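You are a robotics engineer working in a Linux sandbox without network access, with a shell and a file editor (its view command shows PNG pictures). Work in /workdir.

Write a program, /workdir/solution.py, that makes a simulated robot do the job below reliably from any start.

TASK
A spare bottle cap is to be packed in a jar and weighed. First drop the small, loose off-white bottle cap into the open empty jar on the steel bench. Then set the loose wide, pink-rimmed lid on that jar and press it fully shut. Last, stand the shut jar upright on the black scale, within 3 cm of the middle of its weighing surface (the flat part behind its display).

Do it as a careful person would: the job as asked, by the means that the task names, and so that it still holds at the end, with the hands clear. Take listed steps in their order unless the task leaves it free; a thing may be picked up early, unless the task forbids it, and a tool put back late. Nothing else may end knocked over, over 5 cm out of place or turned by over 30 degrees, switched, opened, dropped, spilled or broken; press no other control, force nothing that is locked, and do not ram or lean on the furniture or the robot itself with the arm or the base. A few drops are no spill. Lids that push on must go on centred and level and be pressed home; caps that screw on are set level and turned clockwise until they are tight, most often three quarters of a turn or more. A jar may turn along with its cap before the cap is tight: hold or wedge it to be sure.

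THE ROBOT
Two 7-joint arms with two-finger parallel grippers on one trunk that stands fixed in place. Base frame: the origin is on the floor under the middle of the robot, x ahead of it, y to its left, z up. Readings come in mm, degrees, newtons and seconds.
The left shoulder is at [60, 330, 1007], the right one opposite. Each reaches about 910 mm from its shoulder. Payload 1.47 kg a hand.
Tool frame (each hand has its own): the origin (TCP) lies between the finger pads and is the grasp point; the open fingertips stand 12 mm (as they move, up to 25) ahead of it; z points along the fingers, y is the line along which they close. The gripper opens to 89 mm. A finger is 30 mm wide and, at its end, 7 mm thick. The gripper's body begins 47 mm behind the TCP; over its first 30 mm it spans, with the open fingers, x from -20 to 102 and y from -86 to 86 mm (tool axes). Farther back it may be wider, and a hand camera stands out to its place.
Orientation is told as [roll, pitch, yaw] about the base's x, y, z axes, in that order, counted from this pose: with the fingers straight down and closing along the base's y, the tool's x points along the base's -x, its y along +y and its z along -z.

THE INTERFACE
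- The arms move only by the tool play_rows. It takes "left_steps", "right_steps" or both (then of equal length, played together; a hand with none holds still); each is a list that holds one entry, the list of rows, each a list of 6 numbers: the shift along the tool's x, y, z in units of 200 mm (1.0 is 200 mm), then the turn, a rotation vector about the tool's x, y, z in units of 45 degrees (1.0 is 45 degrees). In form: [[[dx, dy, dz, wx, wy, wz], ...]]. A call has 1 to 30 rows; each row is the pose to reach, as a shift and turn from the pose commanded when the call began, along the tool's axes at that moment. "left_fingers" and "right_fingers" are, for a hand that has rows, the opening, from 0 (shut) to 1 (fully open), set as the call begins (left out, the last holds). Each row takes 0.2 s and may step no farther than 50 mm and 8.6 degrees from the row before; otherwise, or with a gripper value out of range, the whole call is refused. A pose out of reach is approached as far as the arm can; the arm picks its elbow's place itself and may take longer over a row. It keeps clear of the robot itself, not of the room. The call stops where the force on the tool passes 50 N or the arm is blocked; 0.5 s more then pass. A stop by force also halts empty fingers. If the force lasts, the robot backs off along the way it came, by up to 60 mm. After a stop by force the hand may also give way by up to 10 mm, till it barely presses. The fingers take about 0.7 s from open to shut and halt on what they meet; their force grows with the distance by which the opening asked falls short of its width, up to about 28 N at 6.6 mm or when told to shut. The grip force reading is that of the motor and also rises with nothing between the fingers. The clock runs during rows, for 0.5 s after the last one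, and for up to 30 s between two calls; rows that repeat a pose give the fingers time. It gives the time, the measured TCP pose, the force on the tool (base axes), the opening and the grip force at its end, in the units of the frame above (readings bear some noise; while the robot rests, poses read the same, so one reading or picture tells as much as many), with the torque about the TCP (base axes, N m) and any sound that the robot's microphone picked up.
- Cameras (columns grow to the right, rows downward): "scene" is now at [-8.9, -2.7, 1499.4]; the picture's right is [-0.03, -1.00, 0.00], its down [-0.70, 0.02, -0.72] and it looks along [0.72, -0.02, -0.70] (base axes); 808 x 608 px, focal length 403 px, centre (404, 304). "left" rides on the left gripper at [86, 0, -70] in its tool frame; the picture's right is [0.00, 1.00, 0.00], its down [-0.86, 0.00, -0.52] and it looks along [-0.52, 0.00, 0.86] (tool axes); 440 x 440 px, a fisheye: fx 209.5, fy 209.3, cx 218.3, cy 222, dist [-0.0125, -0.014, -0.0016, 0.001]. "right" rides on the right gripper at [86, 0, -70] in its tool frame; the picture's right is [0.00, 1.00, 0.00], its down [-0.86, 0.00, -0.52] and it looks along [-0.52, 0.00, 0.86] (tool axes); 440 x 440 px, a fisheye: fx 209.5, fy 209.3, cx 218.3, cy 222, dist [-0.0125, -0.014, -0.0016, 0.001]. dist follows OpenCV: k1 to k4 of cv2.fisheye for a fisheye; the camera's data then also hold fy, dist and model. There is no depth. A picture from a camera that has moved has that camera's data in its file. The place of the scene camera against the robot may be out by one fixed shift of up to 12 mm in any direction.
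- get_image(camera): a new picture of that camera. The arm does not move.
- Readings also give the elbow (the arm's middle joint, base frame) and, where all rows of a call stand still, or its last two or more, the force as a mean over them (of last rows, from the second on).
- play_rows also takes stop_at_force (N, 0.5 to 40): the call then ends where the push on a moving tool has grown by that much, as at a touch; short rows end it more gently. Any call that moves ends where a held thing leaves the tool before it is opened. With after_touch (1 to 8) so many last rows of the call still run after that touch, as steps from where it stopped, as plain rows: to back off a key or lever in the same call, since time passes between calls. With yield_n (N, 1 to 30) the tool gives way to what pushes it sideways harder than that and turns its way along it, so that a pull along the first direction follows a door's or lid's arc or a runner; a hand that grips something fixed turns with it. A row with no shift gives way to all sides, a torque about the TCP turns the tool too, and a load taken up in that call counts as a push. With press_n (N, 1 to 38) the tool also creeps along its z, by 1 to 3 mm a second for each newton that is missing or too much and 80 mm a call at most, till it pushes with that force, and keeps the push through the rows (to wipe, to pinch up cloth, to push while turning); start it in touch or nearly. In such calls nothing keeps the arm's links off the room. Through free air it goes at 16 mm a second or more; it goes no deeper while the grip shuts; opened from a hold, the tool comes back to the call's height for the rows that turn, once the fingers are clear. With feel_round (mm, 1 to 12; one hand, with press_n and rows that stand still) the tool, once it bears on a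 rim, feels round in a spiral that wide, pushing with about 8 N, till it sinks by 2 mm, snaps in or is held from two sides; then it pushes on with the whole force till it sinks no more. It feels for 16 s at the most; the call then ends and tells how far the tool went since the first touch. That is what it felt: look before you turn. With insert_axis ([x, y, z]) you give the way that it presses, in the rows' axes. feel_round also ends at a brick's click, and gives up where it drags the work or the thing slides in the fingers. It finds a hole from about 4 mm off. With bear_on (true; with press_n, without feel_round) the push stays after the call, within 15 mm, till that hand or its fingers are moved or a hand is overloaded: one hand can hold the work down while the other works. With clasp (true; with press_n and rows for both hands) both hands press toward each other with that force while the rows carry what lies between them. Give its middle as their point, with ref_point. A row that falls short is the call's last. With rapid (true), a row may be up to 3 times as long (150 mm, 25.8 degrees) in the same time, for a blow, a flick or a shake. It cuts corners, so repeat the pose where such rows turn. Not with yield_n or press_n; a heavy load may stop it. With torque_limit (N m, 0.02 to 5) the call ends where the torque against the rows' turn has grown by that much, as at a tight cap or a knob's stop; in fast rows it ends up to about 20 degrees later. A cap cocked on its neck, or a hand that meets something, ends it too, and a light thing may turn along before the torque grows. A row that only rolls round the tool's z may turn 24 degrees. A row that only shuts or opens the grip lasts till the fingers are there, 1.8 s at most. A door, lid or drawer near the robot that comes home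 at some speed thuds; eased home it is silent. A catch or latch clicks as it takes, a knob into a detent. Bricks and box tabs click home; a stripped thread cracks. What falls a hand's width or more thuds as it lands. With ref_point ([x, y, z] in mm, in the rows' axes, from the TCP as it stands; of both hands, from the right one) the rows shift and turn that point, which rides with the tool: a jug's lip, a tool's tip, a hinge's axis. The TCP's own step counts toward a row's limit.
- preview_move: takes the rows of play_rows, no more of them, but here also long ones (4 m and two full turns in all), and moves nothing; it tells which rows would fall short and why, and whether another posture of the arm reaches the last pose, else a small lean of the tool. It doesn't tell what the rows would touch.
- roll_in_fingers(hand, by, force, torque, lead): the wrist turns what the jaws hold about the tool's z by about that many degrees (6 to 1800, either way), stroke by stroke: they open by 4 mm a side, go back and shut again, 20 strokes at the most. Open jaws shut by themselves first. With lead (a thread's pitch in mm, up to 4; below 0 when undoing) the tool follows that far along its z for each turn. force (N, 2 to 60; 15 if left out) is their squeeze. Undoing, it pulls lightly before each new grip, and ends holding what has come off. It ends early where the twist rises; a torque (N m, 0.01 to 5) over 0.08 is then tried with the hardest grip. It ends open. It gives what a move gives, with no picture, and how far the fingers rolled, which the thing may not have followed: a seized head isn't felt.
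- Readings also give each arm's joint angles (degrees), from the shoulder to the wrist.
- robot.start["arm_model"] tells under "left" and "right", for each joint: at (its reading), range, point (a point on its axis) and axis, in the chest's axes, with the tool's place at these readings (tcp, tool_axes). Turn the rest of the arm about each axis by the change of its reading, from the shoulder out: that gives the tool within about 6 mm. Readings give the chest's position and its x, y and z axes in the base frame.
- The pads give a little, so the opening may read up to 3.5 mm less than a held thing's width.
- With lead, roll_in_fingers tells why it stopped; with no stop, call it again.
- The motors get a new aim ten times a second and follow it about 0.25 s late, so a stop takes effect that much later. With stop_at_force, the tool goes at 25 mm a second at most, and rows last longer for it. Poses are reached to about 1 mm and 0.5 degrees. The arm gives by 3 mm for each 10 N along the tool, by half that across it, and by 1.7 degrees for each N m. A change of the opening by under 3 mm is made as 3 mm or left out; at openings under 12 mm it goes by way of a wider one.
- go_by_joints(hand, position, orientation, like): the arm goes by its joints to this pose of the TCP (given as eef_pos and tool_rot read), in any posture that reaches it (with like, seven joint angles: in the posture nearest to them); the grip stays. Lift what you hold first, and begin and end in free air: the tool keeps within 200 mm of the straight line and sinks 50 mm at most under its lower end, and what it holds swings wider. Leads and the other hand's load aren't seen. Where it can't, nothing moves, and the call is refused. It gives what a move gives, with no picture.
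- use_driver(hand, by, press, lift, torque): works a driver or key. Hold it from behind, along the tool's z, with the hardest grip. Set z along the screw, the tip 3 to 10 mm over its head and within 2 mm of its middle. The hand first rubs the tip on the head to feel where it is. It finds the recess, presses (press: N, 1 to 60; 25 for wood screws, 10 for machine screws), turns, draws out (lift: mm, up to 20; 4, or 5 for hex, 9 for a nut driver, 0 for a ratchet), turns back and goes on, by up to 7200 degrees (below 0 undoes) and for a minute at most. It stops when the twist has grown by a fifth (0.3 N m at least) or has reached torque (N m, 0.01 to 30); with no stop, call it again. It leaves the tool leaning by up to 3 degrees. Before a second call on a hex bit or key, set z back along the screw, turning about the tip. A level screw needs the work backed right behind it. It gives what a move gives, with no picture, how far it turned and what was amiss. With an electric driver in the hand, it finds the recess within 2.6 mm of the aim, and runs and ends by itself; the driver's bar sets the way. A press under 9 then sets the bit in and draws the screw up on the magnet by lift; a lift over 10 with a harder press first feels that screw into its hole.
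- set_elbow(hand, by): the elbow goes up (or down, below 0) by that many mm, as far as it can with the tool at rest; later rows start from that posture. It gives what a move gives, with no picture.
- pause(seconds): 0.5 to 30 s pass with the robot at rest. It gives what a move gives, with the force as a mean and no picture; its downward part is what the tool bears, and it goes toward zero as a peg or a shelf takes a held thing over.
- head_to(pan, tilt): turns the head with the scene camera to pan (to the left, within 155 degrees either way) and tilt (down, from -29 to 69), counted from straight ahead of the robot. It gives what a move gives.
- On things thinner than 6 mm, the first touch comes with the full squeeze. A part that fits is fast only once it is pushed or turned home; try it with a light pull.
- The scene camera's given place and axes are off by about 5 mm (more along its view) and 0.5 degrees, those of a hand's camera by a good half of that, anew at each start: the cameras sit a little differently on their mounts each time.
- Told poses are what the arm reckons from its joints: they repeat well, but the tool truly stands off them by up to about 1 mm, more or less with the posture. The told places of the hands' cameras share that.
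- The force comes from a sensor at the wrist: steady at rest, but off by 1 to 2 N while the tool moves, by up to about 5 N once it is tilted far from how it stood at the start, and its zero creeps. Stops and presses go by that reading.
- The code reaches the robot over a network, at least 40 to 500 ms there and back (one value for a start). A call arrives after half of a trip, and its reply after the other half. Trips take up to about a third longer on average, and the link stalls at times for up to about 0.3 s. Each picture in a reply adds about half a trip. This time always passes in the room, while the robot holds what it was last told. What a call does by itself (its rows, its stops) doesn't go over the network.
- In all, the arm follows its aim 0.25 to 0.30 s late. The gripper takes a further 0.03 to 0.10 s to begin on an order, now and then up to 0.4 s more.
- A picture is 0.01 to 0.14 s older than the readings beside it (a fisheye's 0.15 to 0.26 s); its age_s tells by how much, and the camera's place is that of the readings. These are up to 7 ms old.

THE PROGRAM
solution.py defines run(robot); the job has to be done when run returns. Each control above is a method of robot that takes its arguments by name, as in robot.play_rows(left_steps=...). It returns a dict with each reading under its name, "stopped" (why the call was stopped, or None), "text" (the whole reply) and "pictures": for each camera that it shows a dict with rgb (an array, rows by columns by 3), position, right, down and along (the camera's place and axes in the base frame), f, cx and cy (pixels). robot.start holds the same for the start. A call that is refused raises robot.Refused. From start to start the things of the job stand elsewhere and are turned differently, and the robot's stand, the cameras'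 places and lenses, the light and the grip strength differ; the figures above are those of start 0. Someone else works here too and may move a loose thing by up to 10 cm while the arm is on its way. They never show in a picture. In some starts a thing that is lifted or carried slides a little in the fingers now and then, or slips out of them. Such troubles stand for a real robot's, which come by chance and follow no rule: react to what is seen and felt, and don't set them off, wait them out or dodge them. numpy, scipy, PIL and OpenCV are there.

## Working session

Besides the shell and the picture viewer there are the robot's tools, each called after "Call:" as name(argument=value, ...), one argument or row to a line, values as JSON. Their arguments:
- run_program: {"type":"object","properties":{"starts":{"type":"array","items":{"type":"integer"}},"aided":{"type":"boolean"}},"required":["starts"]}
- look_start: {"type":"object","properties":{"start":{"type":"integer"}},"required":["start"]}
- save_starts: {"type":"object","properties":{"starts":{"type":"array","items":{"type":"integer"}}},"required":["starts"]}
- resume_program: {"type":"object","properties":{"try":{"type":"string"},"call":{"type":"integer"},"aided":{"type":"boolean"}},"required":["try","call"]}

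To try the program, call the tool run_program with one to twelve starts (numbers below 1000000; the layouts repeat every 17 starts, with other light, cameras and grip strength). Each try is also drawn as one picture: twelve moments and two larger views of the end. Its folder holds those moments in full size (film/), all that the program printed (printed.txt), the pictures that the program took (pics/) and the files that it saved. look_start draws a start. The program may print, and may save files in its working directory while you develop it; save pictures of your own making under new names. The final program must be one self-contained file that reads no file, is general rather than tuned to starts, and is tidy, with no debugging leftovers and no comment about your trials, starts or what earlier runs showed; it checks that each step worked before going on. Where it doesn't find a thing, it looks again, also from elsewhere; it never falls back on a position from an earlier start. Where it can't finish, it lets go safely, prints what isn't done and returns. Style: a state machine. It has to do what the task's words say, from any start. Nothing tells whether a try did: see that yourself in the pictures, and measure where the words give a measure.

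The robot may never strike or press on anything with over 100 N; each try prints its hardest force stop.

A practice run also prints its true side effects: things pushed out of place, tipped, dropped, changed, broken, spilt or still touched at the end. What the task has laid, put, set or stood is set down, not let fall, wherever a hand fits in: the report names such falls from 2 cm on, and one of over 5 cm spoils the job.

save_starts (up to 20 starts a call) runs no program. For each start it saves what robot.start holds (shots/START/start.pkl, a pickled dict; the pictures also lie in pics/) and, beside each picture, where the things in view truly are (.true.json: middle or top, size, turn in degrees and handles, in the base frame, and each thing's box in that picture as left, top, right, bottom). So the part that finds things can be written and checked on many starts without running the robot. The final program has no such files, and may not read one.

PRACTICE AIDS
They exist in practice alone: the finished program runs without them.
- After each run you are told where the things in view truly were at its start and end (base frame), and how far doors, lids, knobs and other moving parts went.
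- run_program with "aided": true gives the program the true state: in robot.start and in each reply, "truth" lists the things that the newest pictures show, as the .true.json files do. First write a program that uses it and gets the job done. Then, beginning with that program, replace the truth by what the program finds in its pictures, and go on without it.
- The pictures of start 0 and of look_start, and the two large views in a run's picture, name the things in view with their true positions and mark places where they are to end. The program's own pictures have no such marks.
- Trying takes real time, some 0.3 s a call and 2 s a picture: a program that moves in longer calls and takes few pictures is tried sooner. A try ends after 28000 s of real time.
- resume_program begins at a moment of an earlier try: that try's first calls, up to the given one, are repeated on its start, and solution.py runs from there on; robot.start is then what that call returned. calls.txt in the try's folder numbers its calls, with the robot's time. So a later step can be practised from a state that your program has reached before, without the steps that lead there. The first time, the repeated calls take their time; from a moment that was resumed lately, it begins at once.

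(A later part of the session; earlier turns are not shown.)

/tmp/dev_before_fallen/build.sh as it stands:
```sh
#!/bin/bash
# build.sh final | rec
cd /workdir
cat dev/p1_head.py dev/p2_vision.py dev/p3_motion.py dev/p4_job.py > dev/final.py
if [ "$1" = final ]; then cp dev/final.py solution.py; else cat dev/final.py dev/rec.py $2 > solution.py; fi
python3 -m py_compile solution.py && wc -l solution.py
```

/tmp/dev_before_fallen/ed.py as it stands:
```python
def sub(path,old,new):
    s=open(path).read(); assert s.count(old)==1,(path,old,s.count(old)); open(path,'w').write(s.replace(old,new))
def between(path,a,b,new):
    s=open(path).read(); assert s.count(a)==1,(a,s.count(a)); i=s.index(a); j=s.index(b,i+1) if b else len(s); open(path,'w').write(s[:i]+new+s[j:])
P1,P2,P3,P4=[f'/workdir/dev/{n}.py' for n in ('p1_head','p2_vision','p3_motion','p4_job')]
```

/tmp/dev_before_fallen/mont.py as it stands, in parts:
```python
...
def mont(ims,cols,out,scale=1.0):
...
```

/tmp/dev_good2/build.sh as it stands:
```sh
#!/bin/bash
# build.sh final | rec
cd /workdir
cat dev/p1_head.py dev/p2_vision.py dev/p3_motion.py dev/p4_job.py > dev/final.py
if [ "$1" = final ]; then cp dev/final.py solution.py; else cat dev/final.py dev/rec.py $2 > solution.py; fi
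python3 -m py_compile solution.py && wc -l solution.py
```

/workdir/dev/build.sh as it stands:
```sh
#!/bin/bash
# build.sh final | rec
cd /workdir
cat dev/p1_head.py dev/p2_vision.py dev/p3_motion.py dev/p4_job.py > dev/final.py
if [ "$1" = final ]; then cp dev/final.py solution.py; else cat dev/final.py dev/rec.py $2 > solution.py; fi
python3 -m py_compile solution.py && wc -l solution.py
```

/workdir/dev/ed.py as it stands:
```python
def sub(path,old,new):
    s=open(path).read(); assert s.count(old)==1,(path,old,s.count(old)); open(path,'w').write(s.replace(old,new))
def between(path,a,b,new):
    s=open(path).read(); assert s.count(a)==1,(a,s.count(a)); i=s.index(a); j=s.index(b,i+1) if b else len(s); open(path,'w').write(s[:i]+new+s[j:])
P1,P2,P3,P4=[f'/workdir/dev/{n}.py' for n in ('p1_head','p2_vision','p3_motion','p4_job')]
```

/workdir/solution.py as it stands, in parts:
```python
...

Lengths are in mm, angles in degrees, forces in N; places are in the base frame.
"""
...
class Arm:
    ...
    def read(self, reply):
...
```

```bash
cd /workdir/dev; cat > /tmp/e7.py <<'E'
exec(open('/workdir/dev/ed.py').read())
sub(P1,'''Lengths are in mm''','''`Job` is the state machine. The head's camera finds the things, a hand's camera measures each of
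them again just before it is touched, and the last millimetres go by feel. Trouble in any state
leads to RECOVER, which empties the hand and has the bench looked at anew.

Lengths are in mm''')
E
python3 /tmp/e7.py; ./build.sh final; cd ..; grep -nE 'print|open\(|pickle|truth|TODO|start [0-9]|trial|debug' solution.py; cat runs/025_start147/printed.txt | head; sed -n '/^class State/,/def move_jar/p' solution.py | sed -n '18,75p'; rm -rf /tmp/dev_good3; cp -r dev /tmp/dev_good3
```

```text
1605 solution.py
1201:                print(f"{state.name}: {trouble}")
1210:                print(f"While clearing the hands: {trouble}")
1214:        print("Not done: " + "; ".join(left) if left else "The shut jar stands on the scale.")


class Job(Worker):
    """The state machine: each state is a method that gives the next state."""

    def __init__(self, robot):
        super().__init__(robot)
        self.cap_lifted = self.packed = self.lid_fast = self.shut = False
        self.trouble = None         # what went wrong last
        self.fallen = None          # the name, middle, yaw and tilt of a thing that has fallen
        self.search_span = MOVED_BY

    def run(self):
        state, visits = State.SURVEY, Counter()
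        while state is not State.DONE:
            visits[state] += 1
            if visits[state] > (20 if state in (State.SURVEY, State.RECOVER) else 7):
                break
            try:
                state = getattr(self, state.name.lower())()
            except (Trouble, self.robot.Refused) as trouble:
                print(f"{state.name}: {trouble}")
                self.trouble, state = trouble, State.RECOVER
        self.finish(state is State.DONE)

    def finish(self, done):
        for step in (self.let_go, self.leave):
            try:
                step()
            except (Trouble, self.robot.Refused) as trouble:
                print(f"While clearing the hands: {trouble}")
        steps = (("dropping the cap into the jar", self.packed), ("pressing the lid shut", self.shut),
                 ("standing the jar on the scale", done))
        left = [step for step, finished in steps if not finished]
        print("Not done: " + "; ".join(left) if left else "The shut jar stands on the scale.")

    def off_pan(self):
        return distance(self.bench.things["lid"].xy, self.bench.pan())

    def survey(self):
        """Find everything from afar and choose the next step."""
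        bench = self.bench
        wanted = {"lid", "scale"} | (set() if bench.covered() else {"jar"})
        wanted |= set() if self.packed else {"cap"}
        missing = set(wanted)
        for view in self.overviews():
            if not bench.tall_things:
                bench.tall_things = find_tall_things(view, bench.area(None, 0.0, 4.0), bench.height)
            missing -= bench.observe(view, wanted if self.arm is None else missing, 2 * MOVED_BY)
            if not missing - ({"cap"} if self.cap_lifted else set()):
                break
        if not wanted - {"cap"} <= set(bench.things) or "cap" in missing and not self.cap_lifted:
            raise Trouble("not found: " + ", ".join(sorted(missing)))
        if not self.packed:
            return State.CHECK_CAP if "cap" in missing else State.FETCH_CAP
        if not self.shut:
            return State.PRESS_LID if bench.covered() else State.FETCH_LID
        return State.DONE if not missing and self.off_pan() < 20.0 else State.FETCH_JAR
```

Call:
run_program(
  starts=[1001,1002,1003,1004,1005,1006,1007,1008,1009,1010,1011,1012],
)

```text
start 1001: the program ran to its end; ended at 177 s after 119 calls; force stops 0; side effects: none; picture: runs/026_start1001/film.png
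truly, at the start (base frame, mm): aloe gel cap middle [570.0, -177.0, 889.0], turned 180.0 degrees; used cream jar middle [591.0, 64.0, 905.0], turned 82.0 degrees; kitchen scale pan top [666.0, 223.0, 898.0], turned -90.0 degrees; lid middle [638.0, -287.0, 1081.0], turned -85.0 degrees; aloe gel flip lid middle [570.0, -177.0, 902.0], turned to -0.0 degrees (shut 0.0, open 150.0); kitchen scale tare button middle [562.0, 168.0, 899.0], slid to -0.0 (shut 0.0, open 2.0); mouthwash bottle middle [638.0, -287.0, 986.0], turned -85.0 degrees; lid middle [580.0, -77.0, 885.0], turned 180.0 degrees; kitchen scale middle [648.0, 223.0, 889.0], turned -90.0 degrees; shampoo bottle flip lid middle [770.0, -197.0, 1080.0], turned to -0.0 degrees (shut 0.0, open 150.0)
truly, at the end (base frame, mm): used cream jar middle [666.0, 221.0, 923.0], turned 98.0 degrees; kitchen scale pan top [666.0, 223.0, 898.0], turned -90.0 degrees; lid middle [638.0, -287.0, 1081.0], turned -85.0 degrees; mouthwash bottle middle [638.0, -287.0, 986.0], turned -85.0 degrees; kitchen scale tare button middle [562.0, 168.0, 899.0], slid to -0.0 (shut 0.0, open 2.0)
truly, parts that move: aloe gel flip lid turns from 0 (shut) to 150 (open) degrees: -0 at the start, -0 to -0 on the way, -0 at the end; kitchen scale tare button slides from 0 (shut) to 2 (open) mm: -0 at the start, -0 to -0 on the way, -0 at the end; shampoo bottle flip lid turns from 0 (shut) to 150 (open) degrees: -0 at the start, -0 to -0 on the way, -0 at the end; right bench drawer slides from 0 (shut) to 360 (open) mm: 0 at the start, 0 to 0 on the way, 0 at the end; middle bench drawer slides from 0 (shut) to 360 (open) mm: 0 at the start, 0 to 0 on the way, 0 at the end
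The shut jar stands on the scale.

start 1002: the program ran to its end; ended at 190 s after 127 calls; force stops 0; side effects: none; picture: runs/026_start1002/film.png
truly, at the start (base frame, mm): aloe gel cap middle [570.0, -300.0, 889.0], turned 180.0 degrees; used cream jar middle [633.0, -87.0, 905.0], turned 43.0 degrees; kitchen scale pan top [666.0, 100.0, 898.0], turned -90.0 degrees; kitchen scale tare button middle [562.0, 45.0, 899.0], slid to -0.0 (shut 0.0, open 2.0); kitchen scale middle [648.0, 100.0, 889.0], turned -90.0 degrees; lid middle [638.0, -410.0, 1081.0], turned -85.0 degrees; aloe gel flip lid middle [570.0, -300.0, 902.0], turned to -0.0 degrees (shut 0.0, open 150.0); lid middle [580.0, -200.0, 885.0], turned 180.0 degrees; mouthwash bottle middle [638.0, -410.0, 986.0], turned -85.0 degrees
truly, at the end (base frame, mm): aloe gel cap middle [668.0, 98.0, 911.0], turned -79.0 degrees; used cream jar middle [667.0, 99.0, 923.0], turned 55.0 degrees; kitchen scale pan top [666.0, 100.0, 898.0], turned -90.0 degrees; lid middle [638.0, -410.0, 1081.0], turned -85.0 degrees; mouthwash bottle middle [638.0, -410.0, 986.0], turned -85.0 degrees; stacking box middle [678.0, 470.0, 970.0], turned -90.0 degrees
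truly, parts that move: kitchen scale tare button slides from 0 (shut) to 2 (open) mm: -0 at the start, -0 to -0 on the way, -0 at the end; aloe gel flip lid turns from 0 (shut) to 150 (open) degrees: -0 at the start, -0 to -0 on the way, -0 at the end; shampoo bottle flip lid turns from 0 (shut) to 150 (open) degrees: -0 at the start, -0 to -0 on the way, -0 at the end; right bench drawer slides from 0 (shut) to 360 (open) mm: 0 at the start, 0 to 0 on the way, 0 at the end; middle bench drawer slides from 0 (shut) to 360 (open) mm: 0 at the start, 0 to 0 on the way, 0 at the end
The shut jar stands on the scale.

start 1003: the program ran to its end; ended at 172 s after 120 calls; force stops 0; side effects: none; picture: runs/026_start1003/film.png
truly, at the start (base frame, mm): aloe gel cap middle [570.0, -252.0, 889.0], turned 180.0 degrees; used cream jar middle [547.0, -4.0, 905.0], turned -95.0 degrees; kitchen scale pan top [666.0, 148.0, 898.0], turned -90.0 degrees; kitchen scale tare button middle [562.0, 93.0, 899.0], slid to -0.0 (shut 0.0, open 2.0); lid middle [638.0, -362.0, 1081.0], turned -85.0 degrees; aloe gel flip lid middle [570.0, -252.0, 902.0], turned to -0.0 degrees (shut 0.0, open 150.0); lid middle [580.0, -152.0, 885.0], turned 180.0 degrees; kitchen scale middle [648.0, 148.0, 889.0], turned -90.0 degrees; mouthwash bottle middle [638.0, -362.0, 986.0], turned -85.0 degrees; shampoo bottle flip lid middle [770.0, -272.0, 1080.0], turned to -0.0 degrees (shut 0.0, open 150.0)
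truly, at the end (base frame, mm): used cream jar middle [669.0, 147.0, 923.0], turned -77.0 degrees; kitchen scale pan top [666.0, 148.0, 898.0], turned -90.0 degrees; lid middle [638.0, -362.0, 1081.0], turned -85.0 degrees; mouthwash bottle middle [638.0, -362.0, 986.0], turned -85.0 degrees; stacking box middle [678.0, 518.0, 970.0], turned -90.0 degrees
truly, parts that move: kitchen scale tare button slides from 0 (shut) to 2 (open) mm: -0 at the start, -0 to -0 on the way, -0 at the end; aloe gel flip lid turns from 0 (shut) to 150 (open) degrees: -0 at the start, -0 to -0 on the way, -0 at the end; shampoo bottle flip lid turns from 0 (shut) to 150 (open) degrees: -0 at the start, -0 to -0 on the way, -0 at the end; right bench drawer slides from 0 (shut) to 360 (open) mm: 0 at the start, 0 to 0 on the way, 0 at the end; middle bench drawer slides from 0 (shut) to 360 (open) mm: 0 at the start, 0 to 0 on the way, 0 at the end
The shut jar stands on the scale.

start 1004: the program ran to its end; ended at 171 s after 119 calls; force stops 0; side effects: none; picture: runs/026_start1004/film.png
truly, at the start (base frame, mm): aloe gel cap middle [570.0, -260.0, 889.0], turned 180.0 degrees; used cream jar middle [585.0, -23.0, 905.0], turned -134.0 degrees; kitchen scale pan top [666.0, 140.0, 898.0], turned -90.0 degrees; kitchen scale tare button middle [562.0, 85.0, 899.0], slid to -0.0 (shut 0.0, open 2.0); lid middle [638.0, -370.0, 1081.0], turned -85.0 degrees; aloe gel flip lid middle [570.0, -260.0, 902.0], turned to -0.0 degrees (shut 0.0, open 150.0); kitchen scale middle [648.0, 140.0, 889.0], turned -90.0 degrees; lid middle [580.0, -160.0, 885.0], turned 180.0 degrees; mouthwash bottle middle [638.0, -370.0, 986.0], turned -85.0 degrees
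truly, at the end (base frame, mm): used cream jar middle [666.0, 142.0, 923.0], turned -117.0 degrees; kitchen scale pan top [666.0, 140.0, 898.0], turned -90.0 degrees; lid middle [638.0, -370.0, 1081.0], turned -85.0 degrees; mouthwash bottle middle [638.0, -370.0, 986.0], turned -85.0 degrees; stacking box middle [678.0, 510.0, 970.0], turned -90.0 degrees
truly, parts that move: kitchen scale tare button slides from 0 (shut) to 2 (open) mm: -0 at the start, -0 to -0 on the way, -0 at the end; aloe gel flip lid turns from 0 (shut) to 150 (open) degrees: -0 at the start, -0 to -0 on the way, -0 at the end; shampoo bottle flip lid turns from 0 (shut) to 150 (open) degrees: -0 at the start, -0 to -0 on the way, -0 at the end; right bench drawer slides from 0 (shut) to 360 (open) mm: 0 at the start, 0 to 0 on the way, 0 at the end; middle bench drawer slides from 0 (shut) to 360 (open) mm: 0 at the start, 0 to 0 on the way, 0 at the end
The shut jar stands on the scale.

start 1005: the program ran to its end; ended at 192 s after 155 calls; force stops 0; side effects: none; picture: runs/026_start1005/film.png
truly, at the start (base frame, mm): aloe gel cap middle [570.0, -289.0, 889.0], turned 180.0 degrees; used cream jar middle [618.0, -31.0, 905.0], turned -109.0 degrees; kitchen scale pan top [666.0, 111.0, 898.0], turned -90.0 degrees; kitchen scale tare button middle [562.0, 56.0, 899.0], slid to -0.0 (shut 0.0, open 2.0); kitchen scale middle [648.0, 111.0, 889.0], turned -90.0 degrees; lid middle [638.0, -399.0, 1081.0], turned -85.0 degrees; lid middle [580.0, -189.0, 885.0], turned 180.0 degrees; mouthwash bottle middle [638.0, -399.0, 986.0], turned -85.0 degrees
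truly, at the end (base frame, mm): used cream jar middle [669.0, 113.0, 923.0], turned -95.0 degrees; kitchen scale pan top [666.0, 111.0, 898.0], turned -90.0 degrees; lid middle [638.0, -399.0, 1081.0], turned -85.0 degrees; mouthwash bottle middle [638.0, -399.0, 986.0], turned -85.0 degrees; stacking box middle [678.0, 481.0, 970.0], turned -90.0 degrees
truly, parts that move: kitchen scale tare button slides from 0 (shut) to 2 (open) mm: -0 at the start, -0 to -0 on the way, -0 at the end; aloe gel flip lid turns from 0 (shut) to 150 (open) degrees: -0 at the start, -0 to 0.1 on the way, -0 at the end; shampoo bottle flip lid turns from 0 (shut) to 150 (open) degrees: -0 at the start, -0 to -0 on the way, -0 at the end; right bench drawer slides from 0 (shut) to 360 (open) mm: 0 at the start, 0 to 0 on the way, 0 at the end; middle bench drawer slides from 0 (shut) to 360 (open) mm: 0 at the start, 0 to 0 on the way, 0 at the end
The shut jar stands on the scale.

start 1006: the program ran to its end; ended at 206 s after 118 calls; force stops 0; side effects: none; picture: runs/026_start1006/film.png
truly, at the start (base frame, mm): aloe gel cap middle [620.0, -221.0, 889.0], turned 180.0 degrees; used cream jar middle [631.0, 42.0, 905.0], turned 175.0 degrees; kitchen scale pan top [716.0, 179.0, 898.0], turned -90.0 degrees; aloe gel flip lid middle [620.0, -221.0, 902.0], turned to -0.0 degrees (shut 0.0, open 150.0); lid middle [630.0, -121.0, 885.0], turned 180.0 degrees; lid middle [688.0, -331.0, 1081.0], turned -85.0 degrees; mouthwash bottle middle [688.0, -331.0, 986.0], turned -85.0 degrees; kitchen scale tare button middle [612.0, 124.0, 899.0], slid to -0.0 (shut 0.0, open 2.0)
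truly, at the end (base frame, mm): used cream jar middle [716.0, 178.0, 923.0], turned -172.0 degrees; kitchen scale pan top [716.0, 179.0, 898.0], turned -90.0 degrees; lid middle [688.0, -331.0, 1081.0], turned -85.0 degrees; mouthwash bottle middle [688.0, -331.0, 986.0], turned -85.0 degrees
truly, parts that move: aloe gel flip lid turns from 0 (shut) to 150 (open) degrees: -0 at the start, -0 to -0 on the way, -0 at the end; kitchen scale tare button slides from 0 (shut) to 2 (open) mm: -0 at the start, -0 to -0 on the way, -0 at the end; shampoo bottle flip lid turns from 0 (shut) to 150 (open) degrees: -0 at the start, -0 to -0 on the way, -0 at the end; right bench drawer slides from 0 (shut) to 360 (open) mm: 0 at the start, 0 to 0 on the way, 0 at the end; middle bench drawer slides from 0 (shut) to 360 (open) mm: 0 at the start, 0 to 0 on the way, 0 at the end
The shut jar stands on the scale.

start 1007: the program ran to its end; ended at 133 s after 104 calls; force stops 0; side effects: none; picture: runs/026_start1007/film.png
truly, at the start (base frame, mm): aloe gel cap middle [570.0, -299.0, 889.0], turned 180.0 degrees; used cream jar middle [622.0, -97.0, 905.0], turned 53.0 degrees; kitchen scale pan top [666.0, 101.0, 898.0], turned -90.0 degrees; kitchen scale tare button middle [562.0, 46.0, 899.0], slid to -0.0 (shut 0.0, open 2.0); aloe gel flip lid middle [570.0, -299.0, 902.0], turned to -0.0 degrees (shut 0.0, open 150.0); lid middle [638.0, -409.0, 1081.0], turned -85.0 degrees; lid middle [580.0, -199.0, 885.0], turned 180.0 degrees; kitchen scale middle [648.0, 101.0, 889.0], turned -90.0 degrees; mouthwash bottle middle [638.0, -409.0, 986.0], turned -85.0 degrees
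truly, at the end (base frame, mm): aloe gel cap middle [668.0, 103.0, 911.0], turned -81.0 degrees; used cream jar middle [668.0, 103.0, 923.0], turned 62.0 degrees; kitchen scale pan top [666.0, 101.0, 898.0], turned -90.0 degrees; lid middle [638.0, -409.0, 1081.0], turned -85.0 degrees; mouthwash bottle middle [638.0, -409.0, 986.0], turned -85.0 degrees; stacking box middle [678.0, 471.0, 970.0], turned -90.0 degrees
truly, parts that move: kitchen scale tare button slides from 0 (shut) to 2 (open) mm: -0 at the start, -0 to -0 on the way, -0 at the end; aloe gel flip lid turns from 0 (shut) to 150 (open) degrees: -0 at the start, -0 to 0.1 on the way, -0 at the end; shampoo bottle flip lid turns from 0 (shut) to 150 (open) degrees: -0 at the start, -0 to -0 on the way, -0 at the end; right bench drawer slides from 0 (shut) to 360 (open) mm: 0 at the start, 0 to 0 on the way, 0 at the end; middle bench drawer slides from 0 (shut) to 360 (open) mm: 0 at the start, 0 to 0 on the way, 0 at the end
The shut jar stands on the scale.

start 1008: the program ran to its end; ended at 154 s after 106 calls; force stops 0; side effects: none; picture: runs/026_start1008/film.png
truly, at the start (base frame, mm): aloe gel cap middle [570.0, -321.0, 889.0], turned 180.0 degrees; used cream jar middle [616.0, -78.0, 905.0], turned 116.0 degrees; kitchen scale pan top [666.0, 79.0, 898.0], turned -90.0 degrees; kitchen scale tare button middle [562.0, 24.0, 899.0], slid to -0.0 (shut 0.0, open 2.0); kitchen scale middle [648.0, 79.0, 889.0], turned -90.0 degrees; lid middle [638.0, -431.0, 1081.0], turned -85.0 degrees; lid middle [580.0, -221.0, 885.0], turned 180.0 degrees; aloe gel flip lid middle [570.0, -321.0, 902.0], turned to -0.0 degrees (shut 0.0, open 150.0)
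truly, at the end (base frame, mm): aloe gel cap middle [667.0, 78.0, 911.0], turned -82.0 degrees; used cream jar middle [666.0, 77.0, 923.0], turned 126.0 degrees; kitchen scale pan top [666.0, 79.0, 898.0], turned -90.0 degrees; lid middle [638.0, -431.0, 1081.0], turned -85.0 degrees; mouthwash bottle middle [638.0, -431.0, 986.0], turned -85.0 degrees; stacking box middle [678.0, 449.0, 970.0], turned -90.0 degrees
truly, parts that move: kitchen scale tare button slides from 0 (shut) to 2 (open) mm: -0 at the start, -0 to -0 on the way, -0 at the end; aloe gel flip lid turns from 0 (shut) to 150 (open) degrees: -0 at the start, -0 to -0 on the way, -0 at the end; shampoo bottle flip lid turns from 0 (shut) to 150 (open) degrees: -0 at the start, -0 to -0 on the way, -0 at the end; right bench drawer slides from 0 (shut) to 360 (open) mm: 0 at the start, 0 to 0 on the way, 0 at the end; middle bench drawer slides from 0 (shut) to 360 (open) mm: 0 at the start, 0 to 0 on the way, 0 at the end
The shut jar stands on the scale.

start 1009: the program ran to its end; ended at 162 s after 121 calls; force stops 0; side effects: none; picture: runs/026_start1009/film.png
truly, at the start (base frame, mm): aloe gel cap middle [620.0, -243.0, 889.0], turned 180.0 degrees; used cream jar middle [591.0, -49.0, 905.0], turned 127.0 degrees; kitchen scale pan top [716.0, 157.0, 898.0], turned -90.0 degrees; kitchen scale tare button middle [612.0, 102.0, 899.0], slid to -0.0 (shut 0.0, open 2.0); kitchen scale middle [698.0, 157.0, 889.0], turned -90.0 degrees; lid middle [688.0, -353.0, 1081.0], turned -85.0 degrees; lid middle [630.0, -143.0, 885.0], turned 180.0 degrees; aloe gel flip lid middle [620.0, -243.0, 902.0], turned to -0.0 degrees (shut 0.0, open 150.0)
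truly, at the end (base frame, mm): used cream jar middle [715.0, 158.0, 923.0], turned 147.0 degrees; kitchen scale pan top [716.0, 157.0, 898.0], turned -90.0 degrees; lid middle [688.0, -353.0, 1081.0], turned -85.0 degrees; mouthwash bottle middle [688.0, -353.0, 986.0], turned -85.0 degrees
truly, parts that move: kitchen scale tare button slides from 0 (shut) to 2 (open) mm: -0 at the start, -0 to -0 on the way, -0 at the end; aloe gel flip lid turns from 0 (shut) to 150 (open) degrees: -0 at the start, -0 to -0 on the way, -0 at the end; shampoo bottle flip lid turns from 0 (shut) to 150 (open) degrees: -0 at the start, -0 to -0 on the way, -0 at the end; right bench drawer slides from 0 (shut) to 360 (open) mm: 0 at the start, 0 to 0 on the way, 0 at the end; middle bench drawer slides from 0 (shut) to 360 (open) mm: 0 at the start, 0 to 0 on the way, 0 at the end
The shut jar stands on the scale.

start 1010: the program ran to its end; ended at 158 s after 116 calls; force stops 0; side effects: none; picture: runs/026_start1010/film.png
truly, at the start (base frame, mm): aloe gel cap middle [663.0, -160.0, 889.0], turned 180.0 degrees; used cream jar middle [676.0, 37.0, 905.0], turned -80.0 degrees; kitchen scale pan top [759.0, 240.0, 898.0], turned -90.0 degrees; kitchen scale tare button middle [655.0, 185.0, 899.0], slid to -0.0 (shut 0.0, open 2.0)
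truly, at the end (base frame, mm): used cream jar middle [760.0, 237.0, 923.0], turned -63.0 degrees; kitchen scale pan top [759.0, 240.0, 898.0], turned -90.0 degrees; lid middle [731.0, -270.0, 1081.0], turned -85.0 degrees
truly, parts that move: kitchen scale tare button slides from 0 (shut) to 2 (open) mm: -0 at the start, -0 to -0 on the way, -0 at the end; aloe gel flip lid turns from 0 (shut) to 150 (open) degrees: -0 at the start, -0 to -0 on the way, -0 at the end; shampoo bottle flip lid turns from 0 (shut) to 150 (open) degrees: -0 at the start, -0 to -0 on the way, -0 at the end; right bench drawer slides from 0 (shut) to 360 (open) mm: 0 at the start, 0 to 0 on the way, 0 at the end; middle bench drawer slides from 0 (shut) to 360 (open) mm: 0 at the start, 0 to 0 on the way, 0 at the end; left bench drawer slides from 0 (shut) to 360 (open) mm: 0 at the start, 0 to 0 on the way, 0 at the end
The shut jar stands on the scale.

start 1011: the program ran to its end; ended at 170 s after 134 calls; force stops 0; side effects: none; picture: runs/026_start1011/film.png
truly, at the start (base frame, mm): aloe gel cap middle [570.0, -295.0, 889.0], turned 180.0 degrees; used cream jar middle [583.0, -52.0, 905.0], turned 33.0 degrees; kitchen scale pan top [666.0, 105.0, 898.0], turned -90.0 degrees; kitchen scale tare button middle [562.0, 50.0, 899.0], slid to -0.0 (shut 0.0, open 2.0); kitchen scale middle [648.0, 105.0, 889.0], turned -90.0 degrees; lid middle [638.0, -405.0, 1081.0], turned -85.0 degrees; aloe gel flip lid middle [570.0, -295.0, 902.0], turned to -0.0 degrees (shut 0.0, open 150.0); lid middle [580.0, -195.0, 885.0], turned 180.0 degrees; mouthwash bottle middle [638.0, -405.0, 986.0], turned -85.0 degrees
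truly, at the end (base frame, mm): used cream jar middle [667.0, 106.0, 923.0], turned 50.0 degrees; kitchen scale pan top [666.0, 105.0, 898.0], turned -90.0 degrees; lid middle [638.0, -405.0, 1081.0], turned -85.0 degrees; mouthwash bottle middle [638.0, -405.0, 986.0], turned -85.0 degrees; stacking box middle [678.0, 475.0, 970.0], turned -90.0 degrees
truly, parts that move: kitchen scale tare button slides from 0 (shut) to 2 (open) mm: -0 at the start, -0 to -0 on the way, -0 at the end; aloe gel flip lid turns from 0 (shut) to 150 (open) degrees: -0 at the start, -0 to -0 on the way, -0 at the end; shampoo bottle flip lid turns from 0 (shut) to 150 (open) degrees: -0 at the start, -0 to -0 on the way, -0 at the end; right bench drawer slides from 0 (shut) to 360 (open) mm: 0 at the start, 0 to 0 on the way, 0 at the end; middle bench drawer slides from 0 (shut) to 360 (open) mm: 0 at the start, 0 to 0 on the way, 0 at the end
The shut jar stands on the scale.

start 1012: the program ran to its end; ended at 166 s after 120 calls; force stops 0; side effects: none; picture: runs/026_start1012/film.png
truly, at the start (base frame, mm): aloe gel cap middle [570.0, -255.0, 889.0], turned 180.0 degrees; used cream jar middle [608.0, -28.0, 905.0], turned 84.0 degrees; kitchen scale pan top [666.0, 145.0, 898.0], turned -90.0 degrees; lid middle [638.0, -365.0, 1081.0], turned -85.0 degrees; aloe gel flip lid middle [570.0, -255.0, 902.0], turned to -0.0 degrees (shut 0.0, open 150.0); lid middle [580.0, -155.0, 885.0], turned 180.0 degrees; kitchen scale tare button middle [562.0, 90.0, 899.0], slid to -0.0 (shut 0.0, open 2.0); mouthwash bottle middle [638.0, -365.0, 986.0], turned -85.0 degrees
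truly, at the end (base frame, mm): used cream jar middle [667.0, 145.0, 923.0], turned 100.0 degrees; kitchen scale pan top [666.0, 145.0, 898.0], turned -90.0 degrees; lid middle [638.0, -365.0, 1081.0], turned -85.0 degrees; mouthwash bottle middle [638.0, -365.0, 986.0], turned -85.0 degrees; stacking box middle [678.0, 515.0, 970.0], turned -90.0 degrees
truly, parts that move: aloe gel flip lid turns from 0 (shut) to 150 (open) degrees: -0 at the start, -0 to -0 on the way, -0 at the end; kitchen scale tare button slides from 0 (shut) to 2 (open) mm: -0 at the start, -0 to -0 on the way, -0 at the end; shampoo bottle flip lid turns from 0 (shut) to 150 (open) degrees: -0 at the start, -0 to -0 on the way, -0 at the end; right bench drawer slides from 0 (shut) to 360 (open) mm: 0 at the start, 0 to 0 on the way, 0 at the end; middle bench drawer slides from 0 (shut) to 360 (open) mm: 0 at the start, 0 to 0 on the way, 0 at the end
The shut jar stands on the scale.
```

```bash
cd /workdir; ls runs | tail -15; ls runs/026_start1010 runs/026_start1010/pics | head -80; cat runs/026_start1010/printed.txt; md5sum solution.py; wc -l solution.py
```

```text
025_start156
025_start160
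025_start162
026_start1001
026_start1002
026_start1003
026_start1004
026_start1005
026_start1006
026_start1007
026_start1008
026_start1009
026_start1010
026_start1011
026_start1012
runs/026_start1010:
calls.txt
film
film.png
pics
printed.txt
solution.py

runs/026_start1010/pics:
000_left.json
000_left.png
000_right.json
000_right.png
000_scene.json
000_scene.png
005_scene.json
005_scene.png
009_right.json
009_right.png
010_right.json
010_right.png
013_right.json
013_right.png
015_right.json
015_right.png
017_right.json
017_right.png
020_right.json
020_right.png
022_right.json
022_right.png
024_right.json
024_right.png
025_right.json
025_right.png
028_right.json
028_right.png
030_right.json
030_right.png
036_right.json
036_right.png
038_right.json
038_right.png
041_right.json
041_right.png
047_right.json
047_right.png
049_right.json
049_right.png
057_right.json
057_right.png
059_right.json
059_right.png
064_right.json
064_right.png
067_right.json
067_right.png
070_right.json
070_right.png
072_right.json
072_right.png
078_right.json
078_right.png
083_right.json
083_right.png
085_right.json
085_right.png
100_left.json
100_left.png
101_left.json
101_left.png
103_left.json
103_left.png
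105_left.json
105_left.png
107_left.json
107_left.png
110_left.json
110_left.png
112_left.json
The shut jar stands on the scale.
fec8652c7ae771f3cfc2776ed86e01c4  solution.py
1605 solution.py
```

View /workdir/runs/026_start1010/film.png

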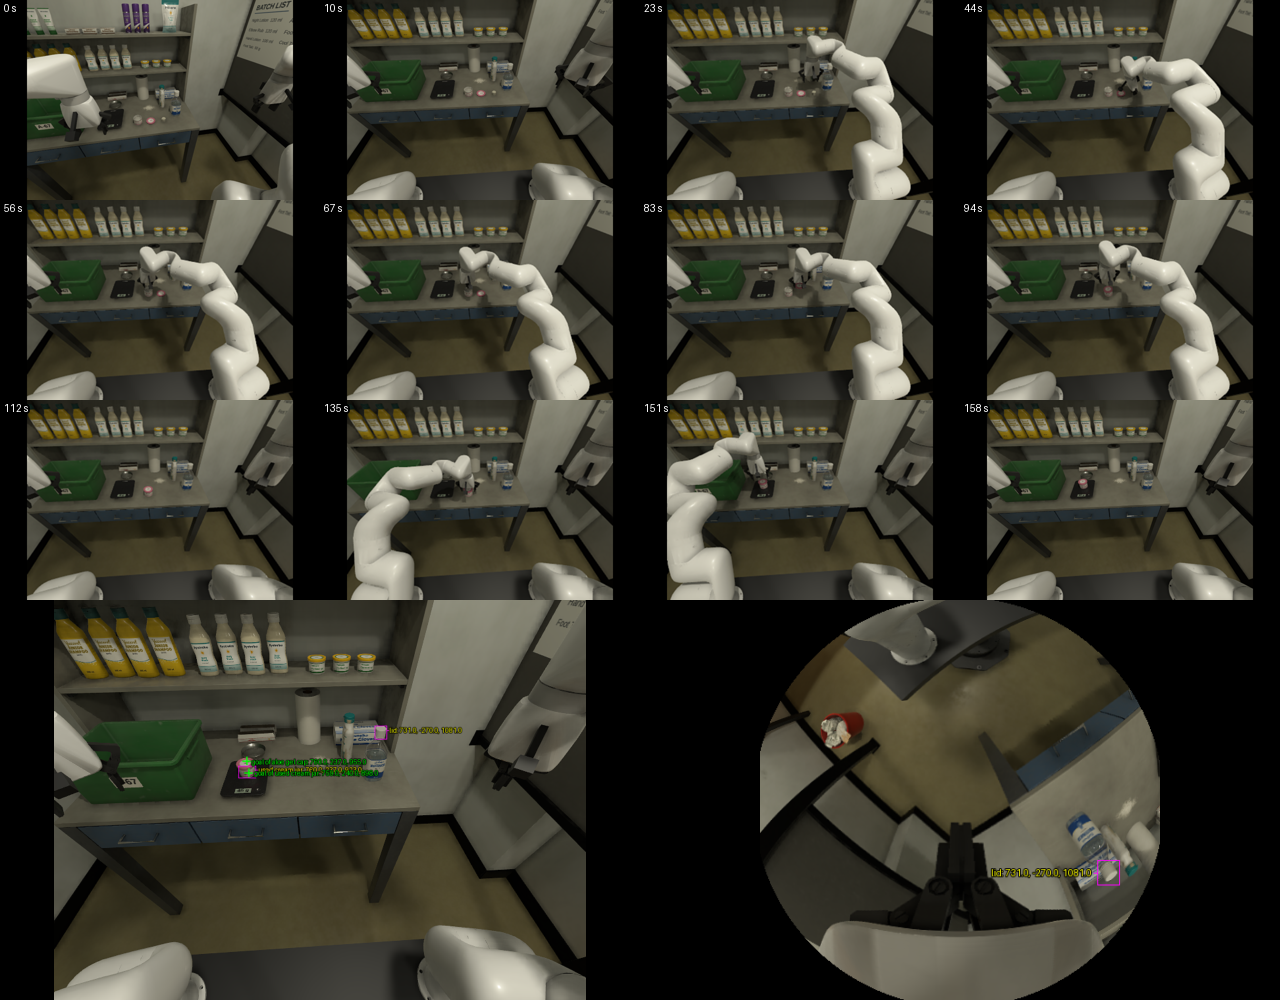

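```bash
cd /workdir; cat dev/mont.py; for d in runs/026_start*; do echo $d $(ls $d/pics/*.png | tail -4 | xargs -n1 basename | tr '\n' ' '); done; tail -12 runs/026_start1010/calls.txt | cut -c1-160
```

```text
import sys,cv2,numpy as np
def mont(ims,cols,out,scale=1.0):
    ims=[cv2.resize(i,None,fx=scale,fy=scale,interpolation=cv2.INTER_CUBIC if scale>1 else cv2.INTER_AREA) if scale!=1 else i for i in ims]
    h=max(i.shape[0] for i in ims); w=max(i.shape[1] for i in ims)
    rows=(len(ims)+cols-1)//cols
    M=np.zeros((rows*h,cols*w,3),np.uint8)
    for k,i in enumerate(ims):
        if i.ndim==2: i=np.dstack([i]*3)
        M[k//cols*h:k//cols*h+i.shape[0],k%cols*w:k%cols*w+i.shape[1]]=i
    cv2.imwrite(out,M)
if __name__=='__main__':
    out,cols,scale=sys.argv[1],int(sys.argv[2]),float(sys.argv[3])
    mont([cv2.imread(f) for f in sys.argv[4:]],cols,out,scale)
runs/026_start1001 133_left.png 138_left.png 139_left.png 145_scene.png
runs/026_start1002 142_right.png 146_right.png 147_right.png 153_scene.png
runs/026_start1003 134_left.png 139_left.png 140_left.png 145_scene.png
runs/026_start1004 132_left.png 137_left.png 138_left.png 143_scene.png
runs/026_start1005 171_left.png 176_left.png 177_left.png 182_scene.png
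runs/026_start1006 134_left.png 139_left.png 140_left.png 145_scene.png
runs/026_start1007 114_right.png 118_right.png 119_right.png 125_scene.png
runs/026_start1008 118_right.png 122_right.png 123_right.png 129_scene.png
runs/026_start1009 134_left.png 139_left.png 140_left.png 145_scene.png
runs/026_start1010 126_left.png 131_left.png 132_left.png 137_scene.png
runs/026_start1011 149_left.png 153_left.png 154_left.png 160_scene.png
runs/026_start1012 134_left.png 139_left.png 140_left.png 145_scene.png
105 146.8 s play_rows
106 146.8 s get_image
107 147.9 s play_rows
108 149.3 s play_rows
109 150.7 s play_rows
110 150.7 s get_image
111 150.9 s get_image
112 154.1 s play_rows
113 156.1 s play_rows
114 157.0 s go_by_joints
115 158.1 s head_to
116 158.1 s get_image
```

```bash
cd /workdir; python3 - <<'E'
import glob,cv2,sys
sys.path.insert(0,'dev')
from mont import mont
ims=[]
for d in sorted(glob.glob('runs/026_start*')):
    f=[p for p in sorted(glob.glob(d+'/pics/*.png')) if 'scene' not in p][-1]
    im=cv2.imread(f)[40:330,75:365].copy()
    cv2.putText(im,d[-4:],(4,16),0,0.5,(0,255,255),1)
    ims.append(im)
mont(ims,4,'/tmp/m026.png',1.3)
E
```

```text
(no output)
```

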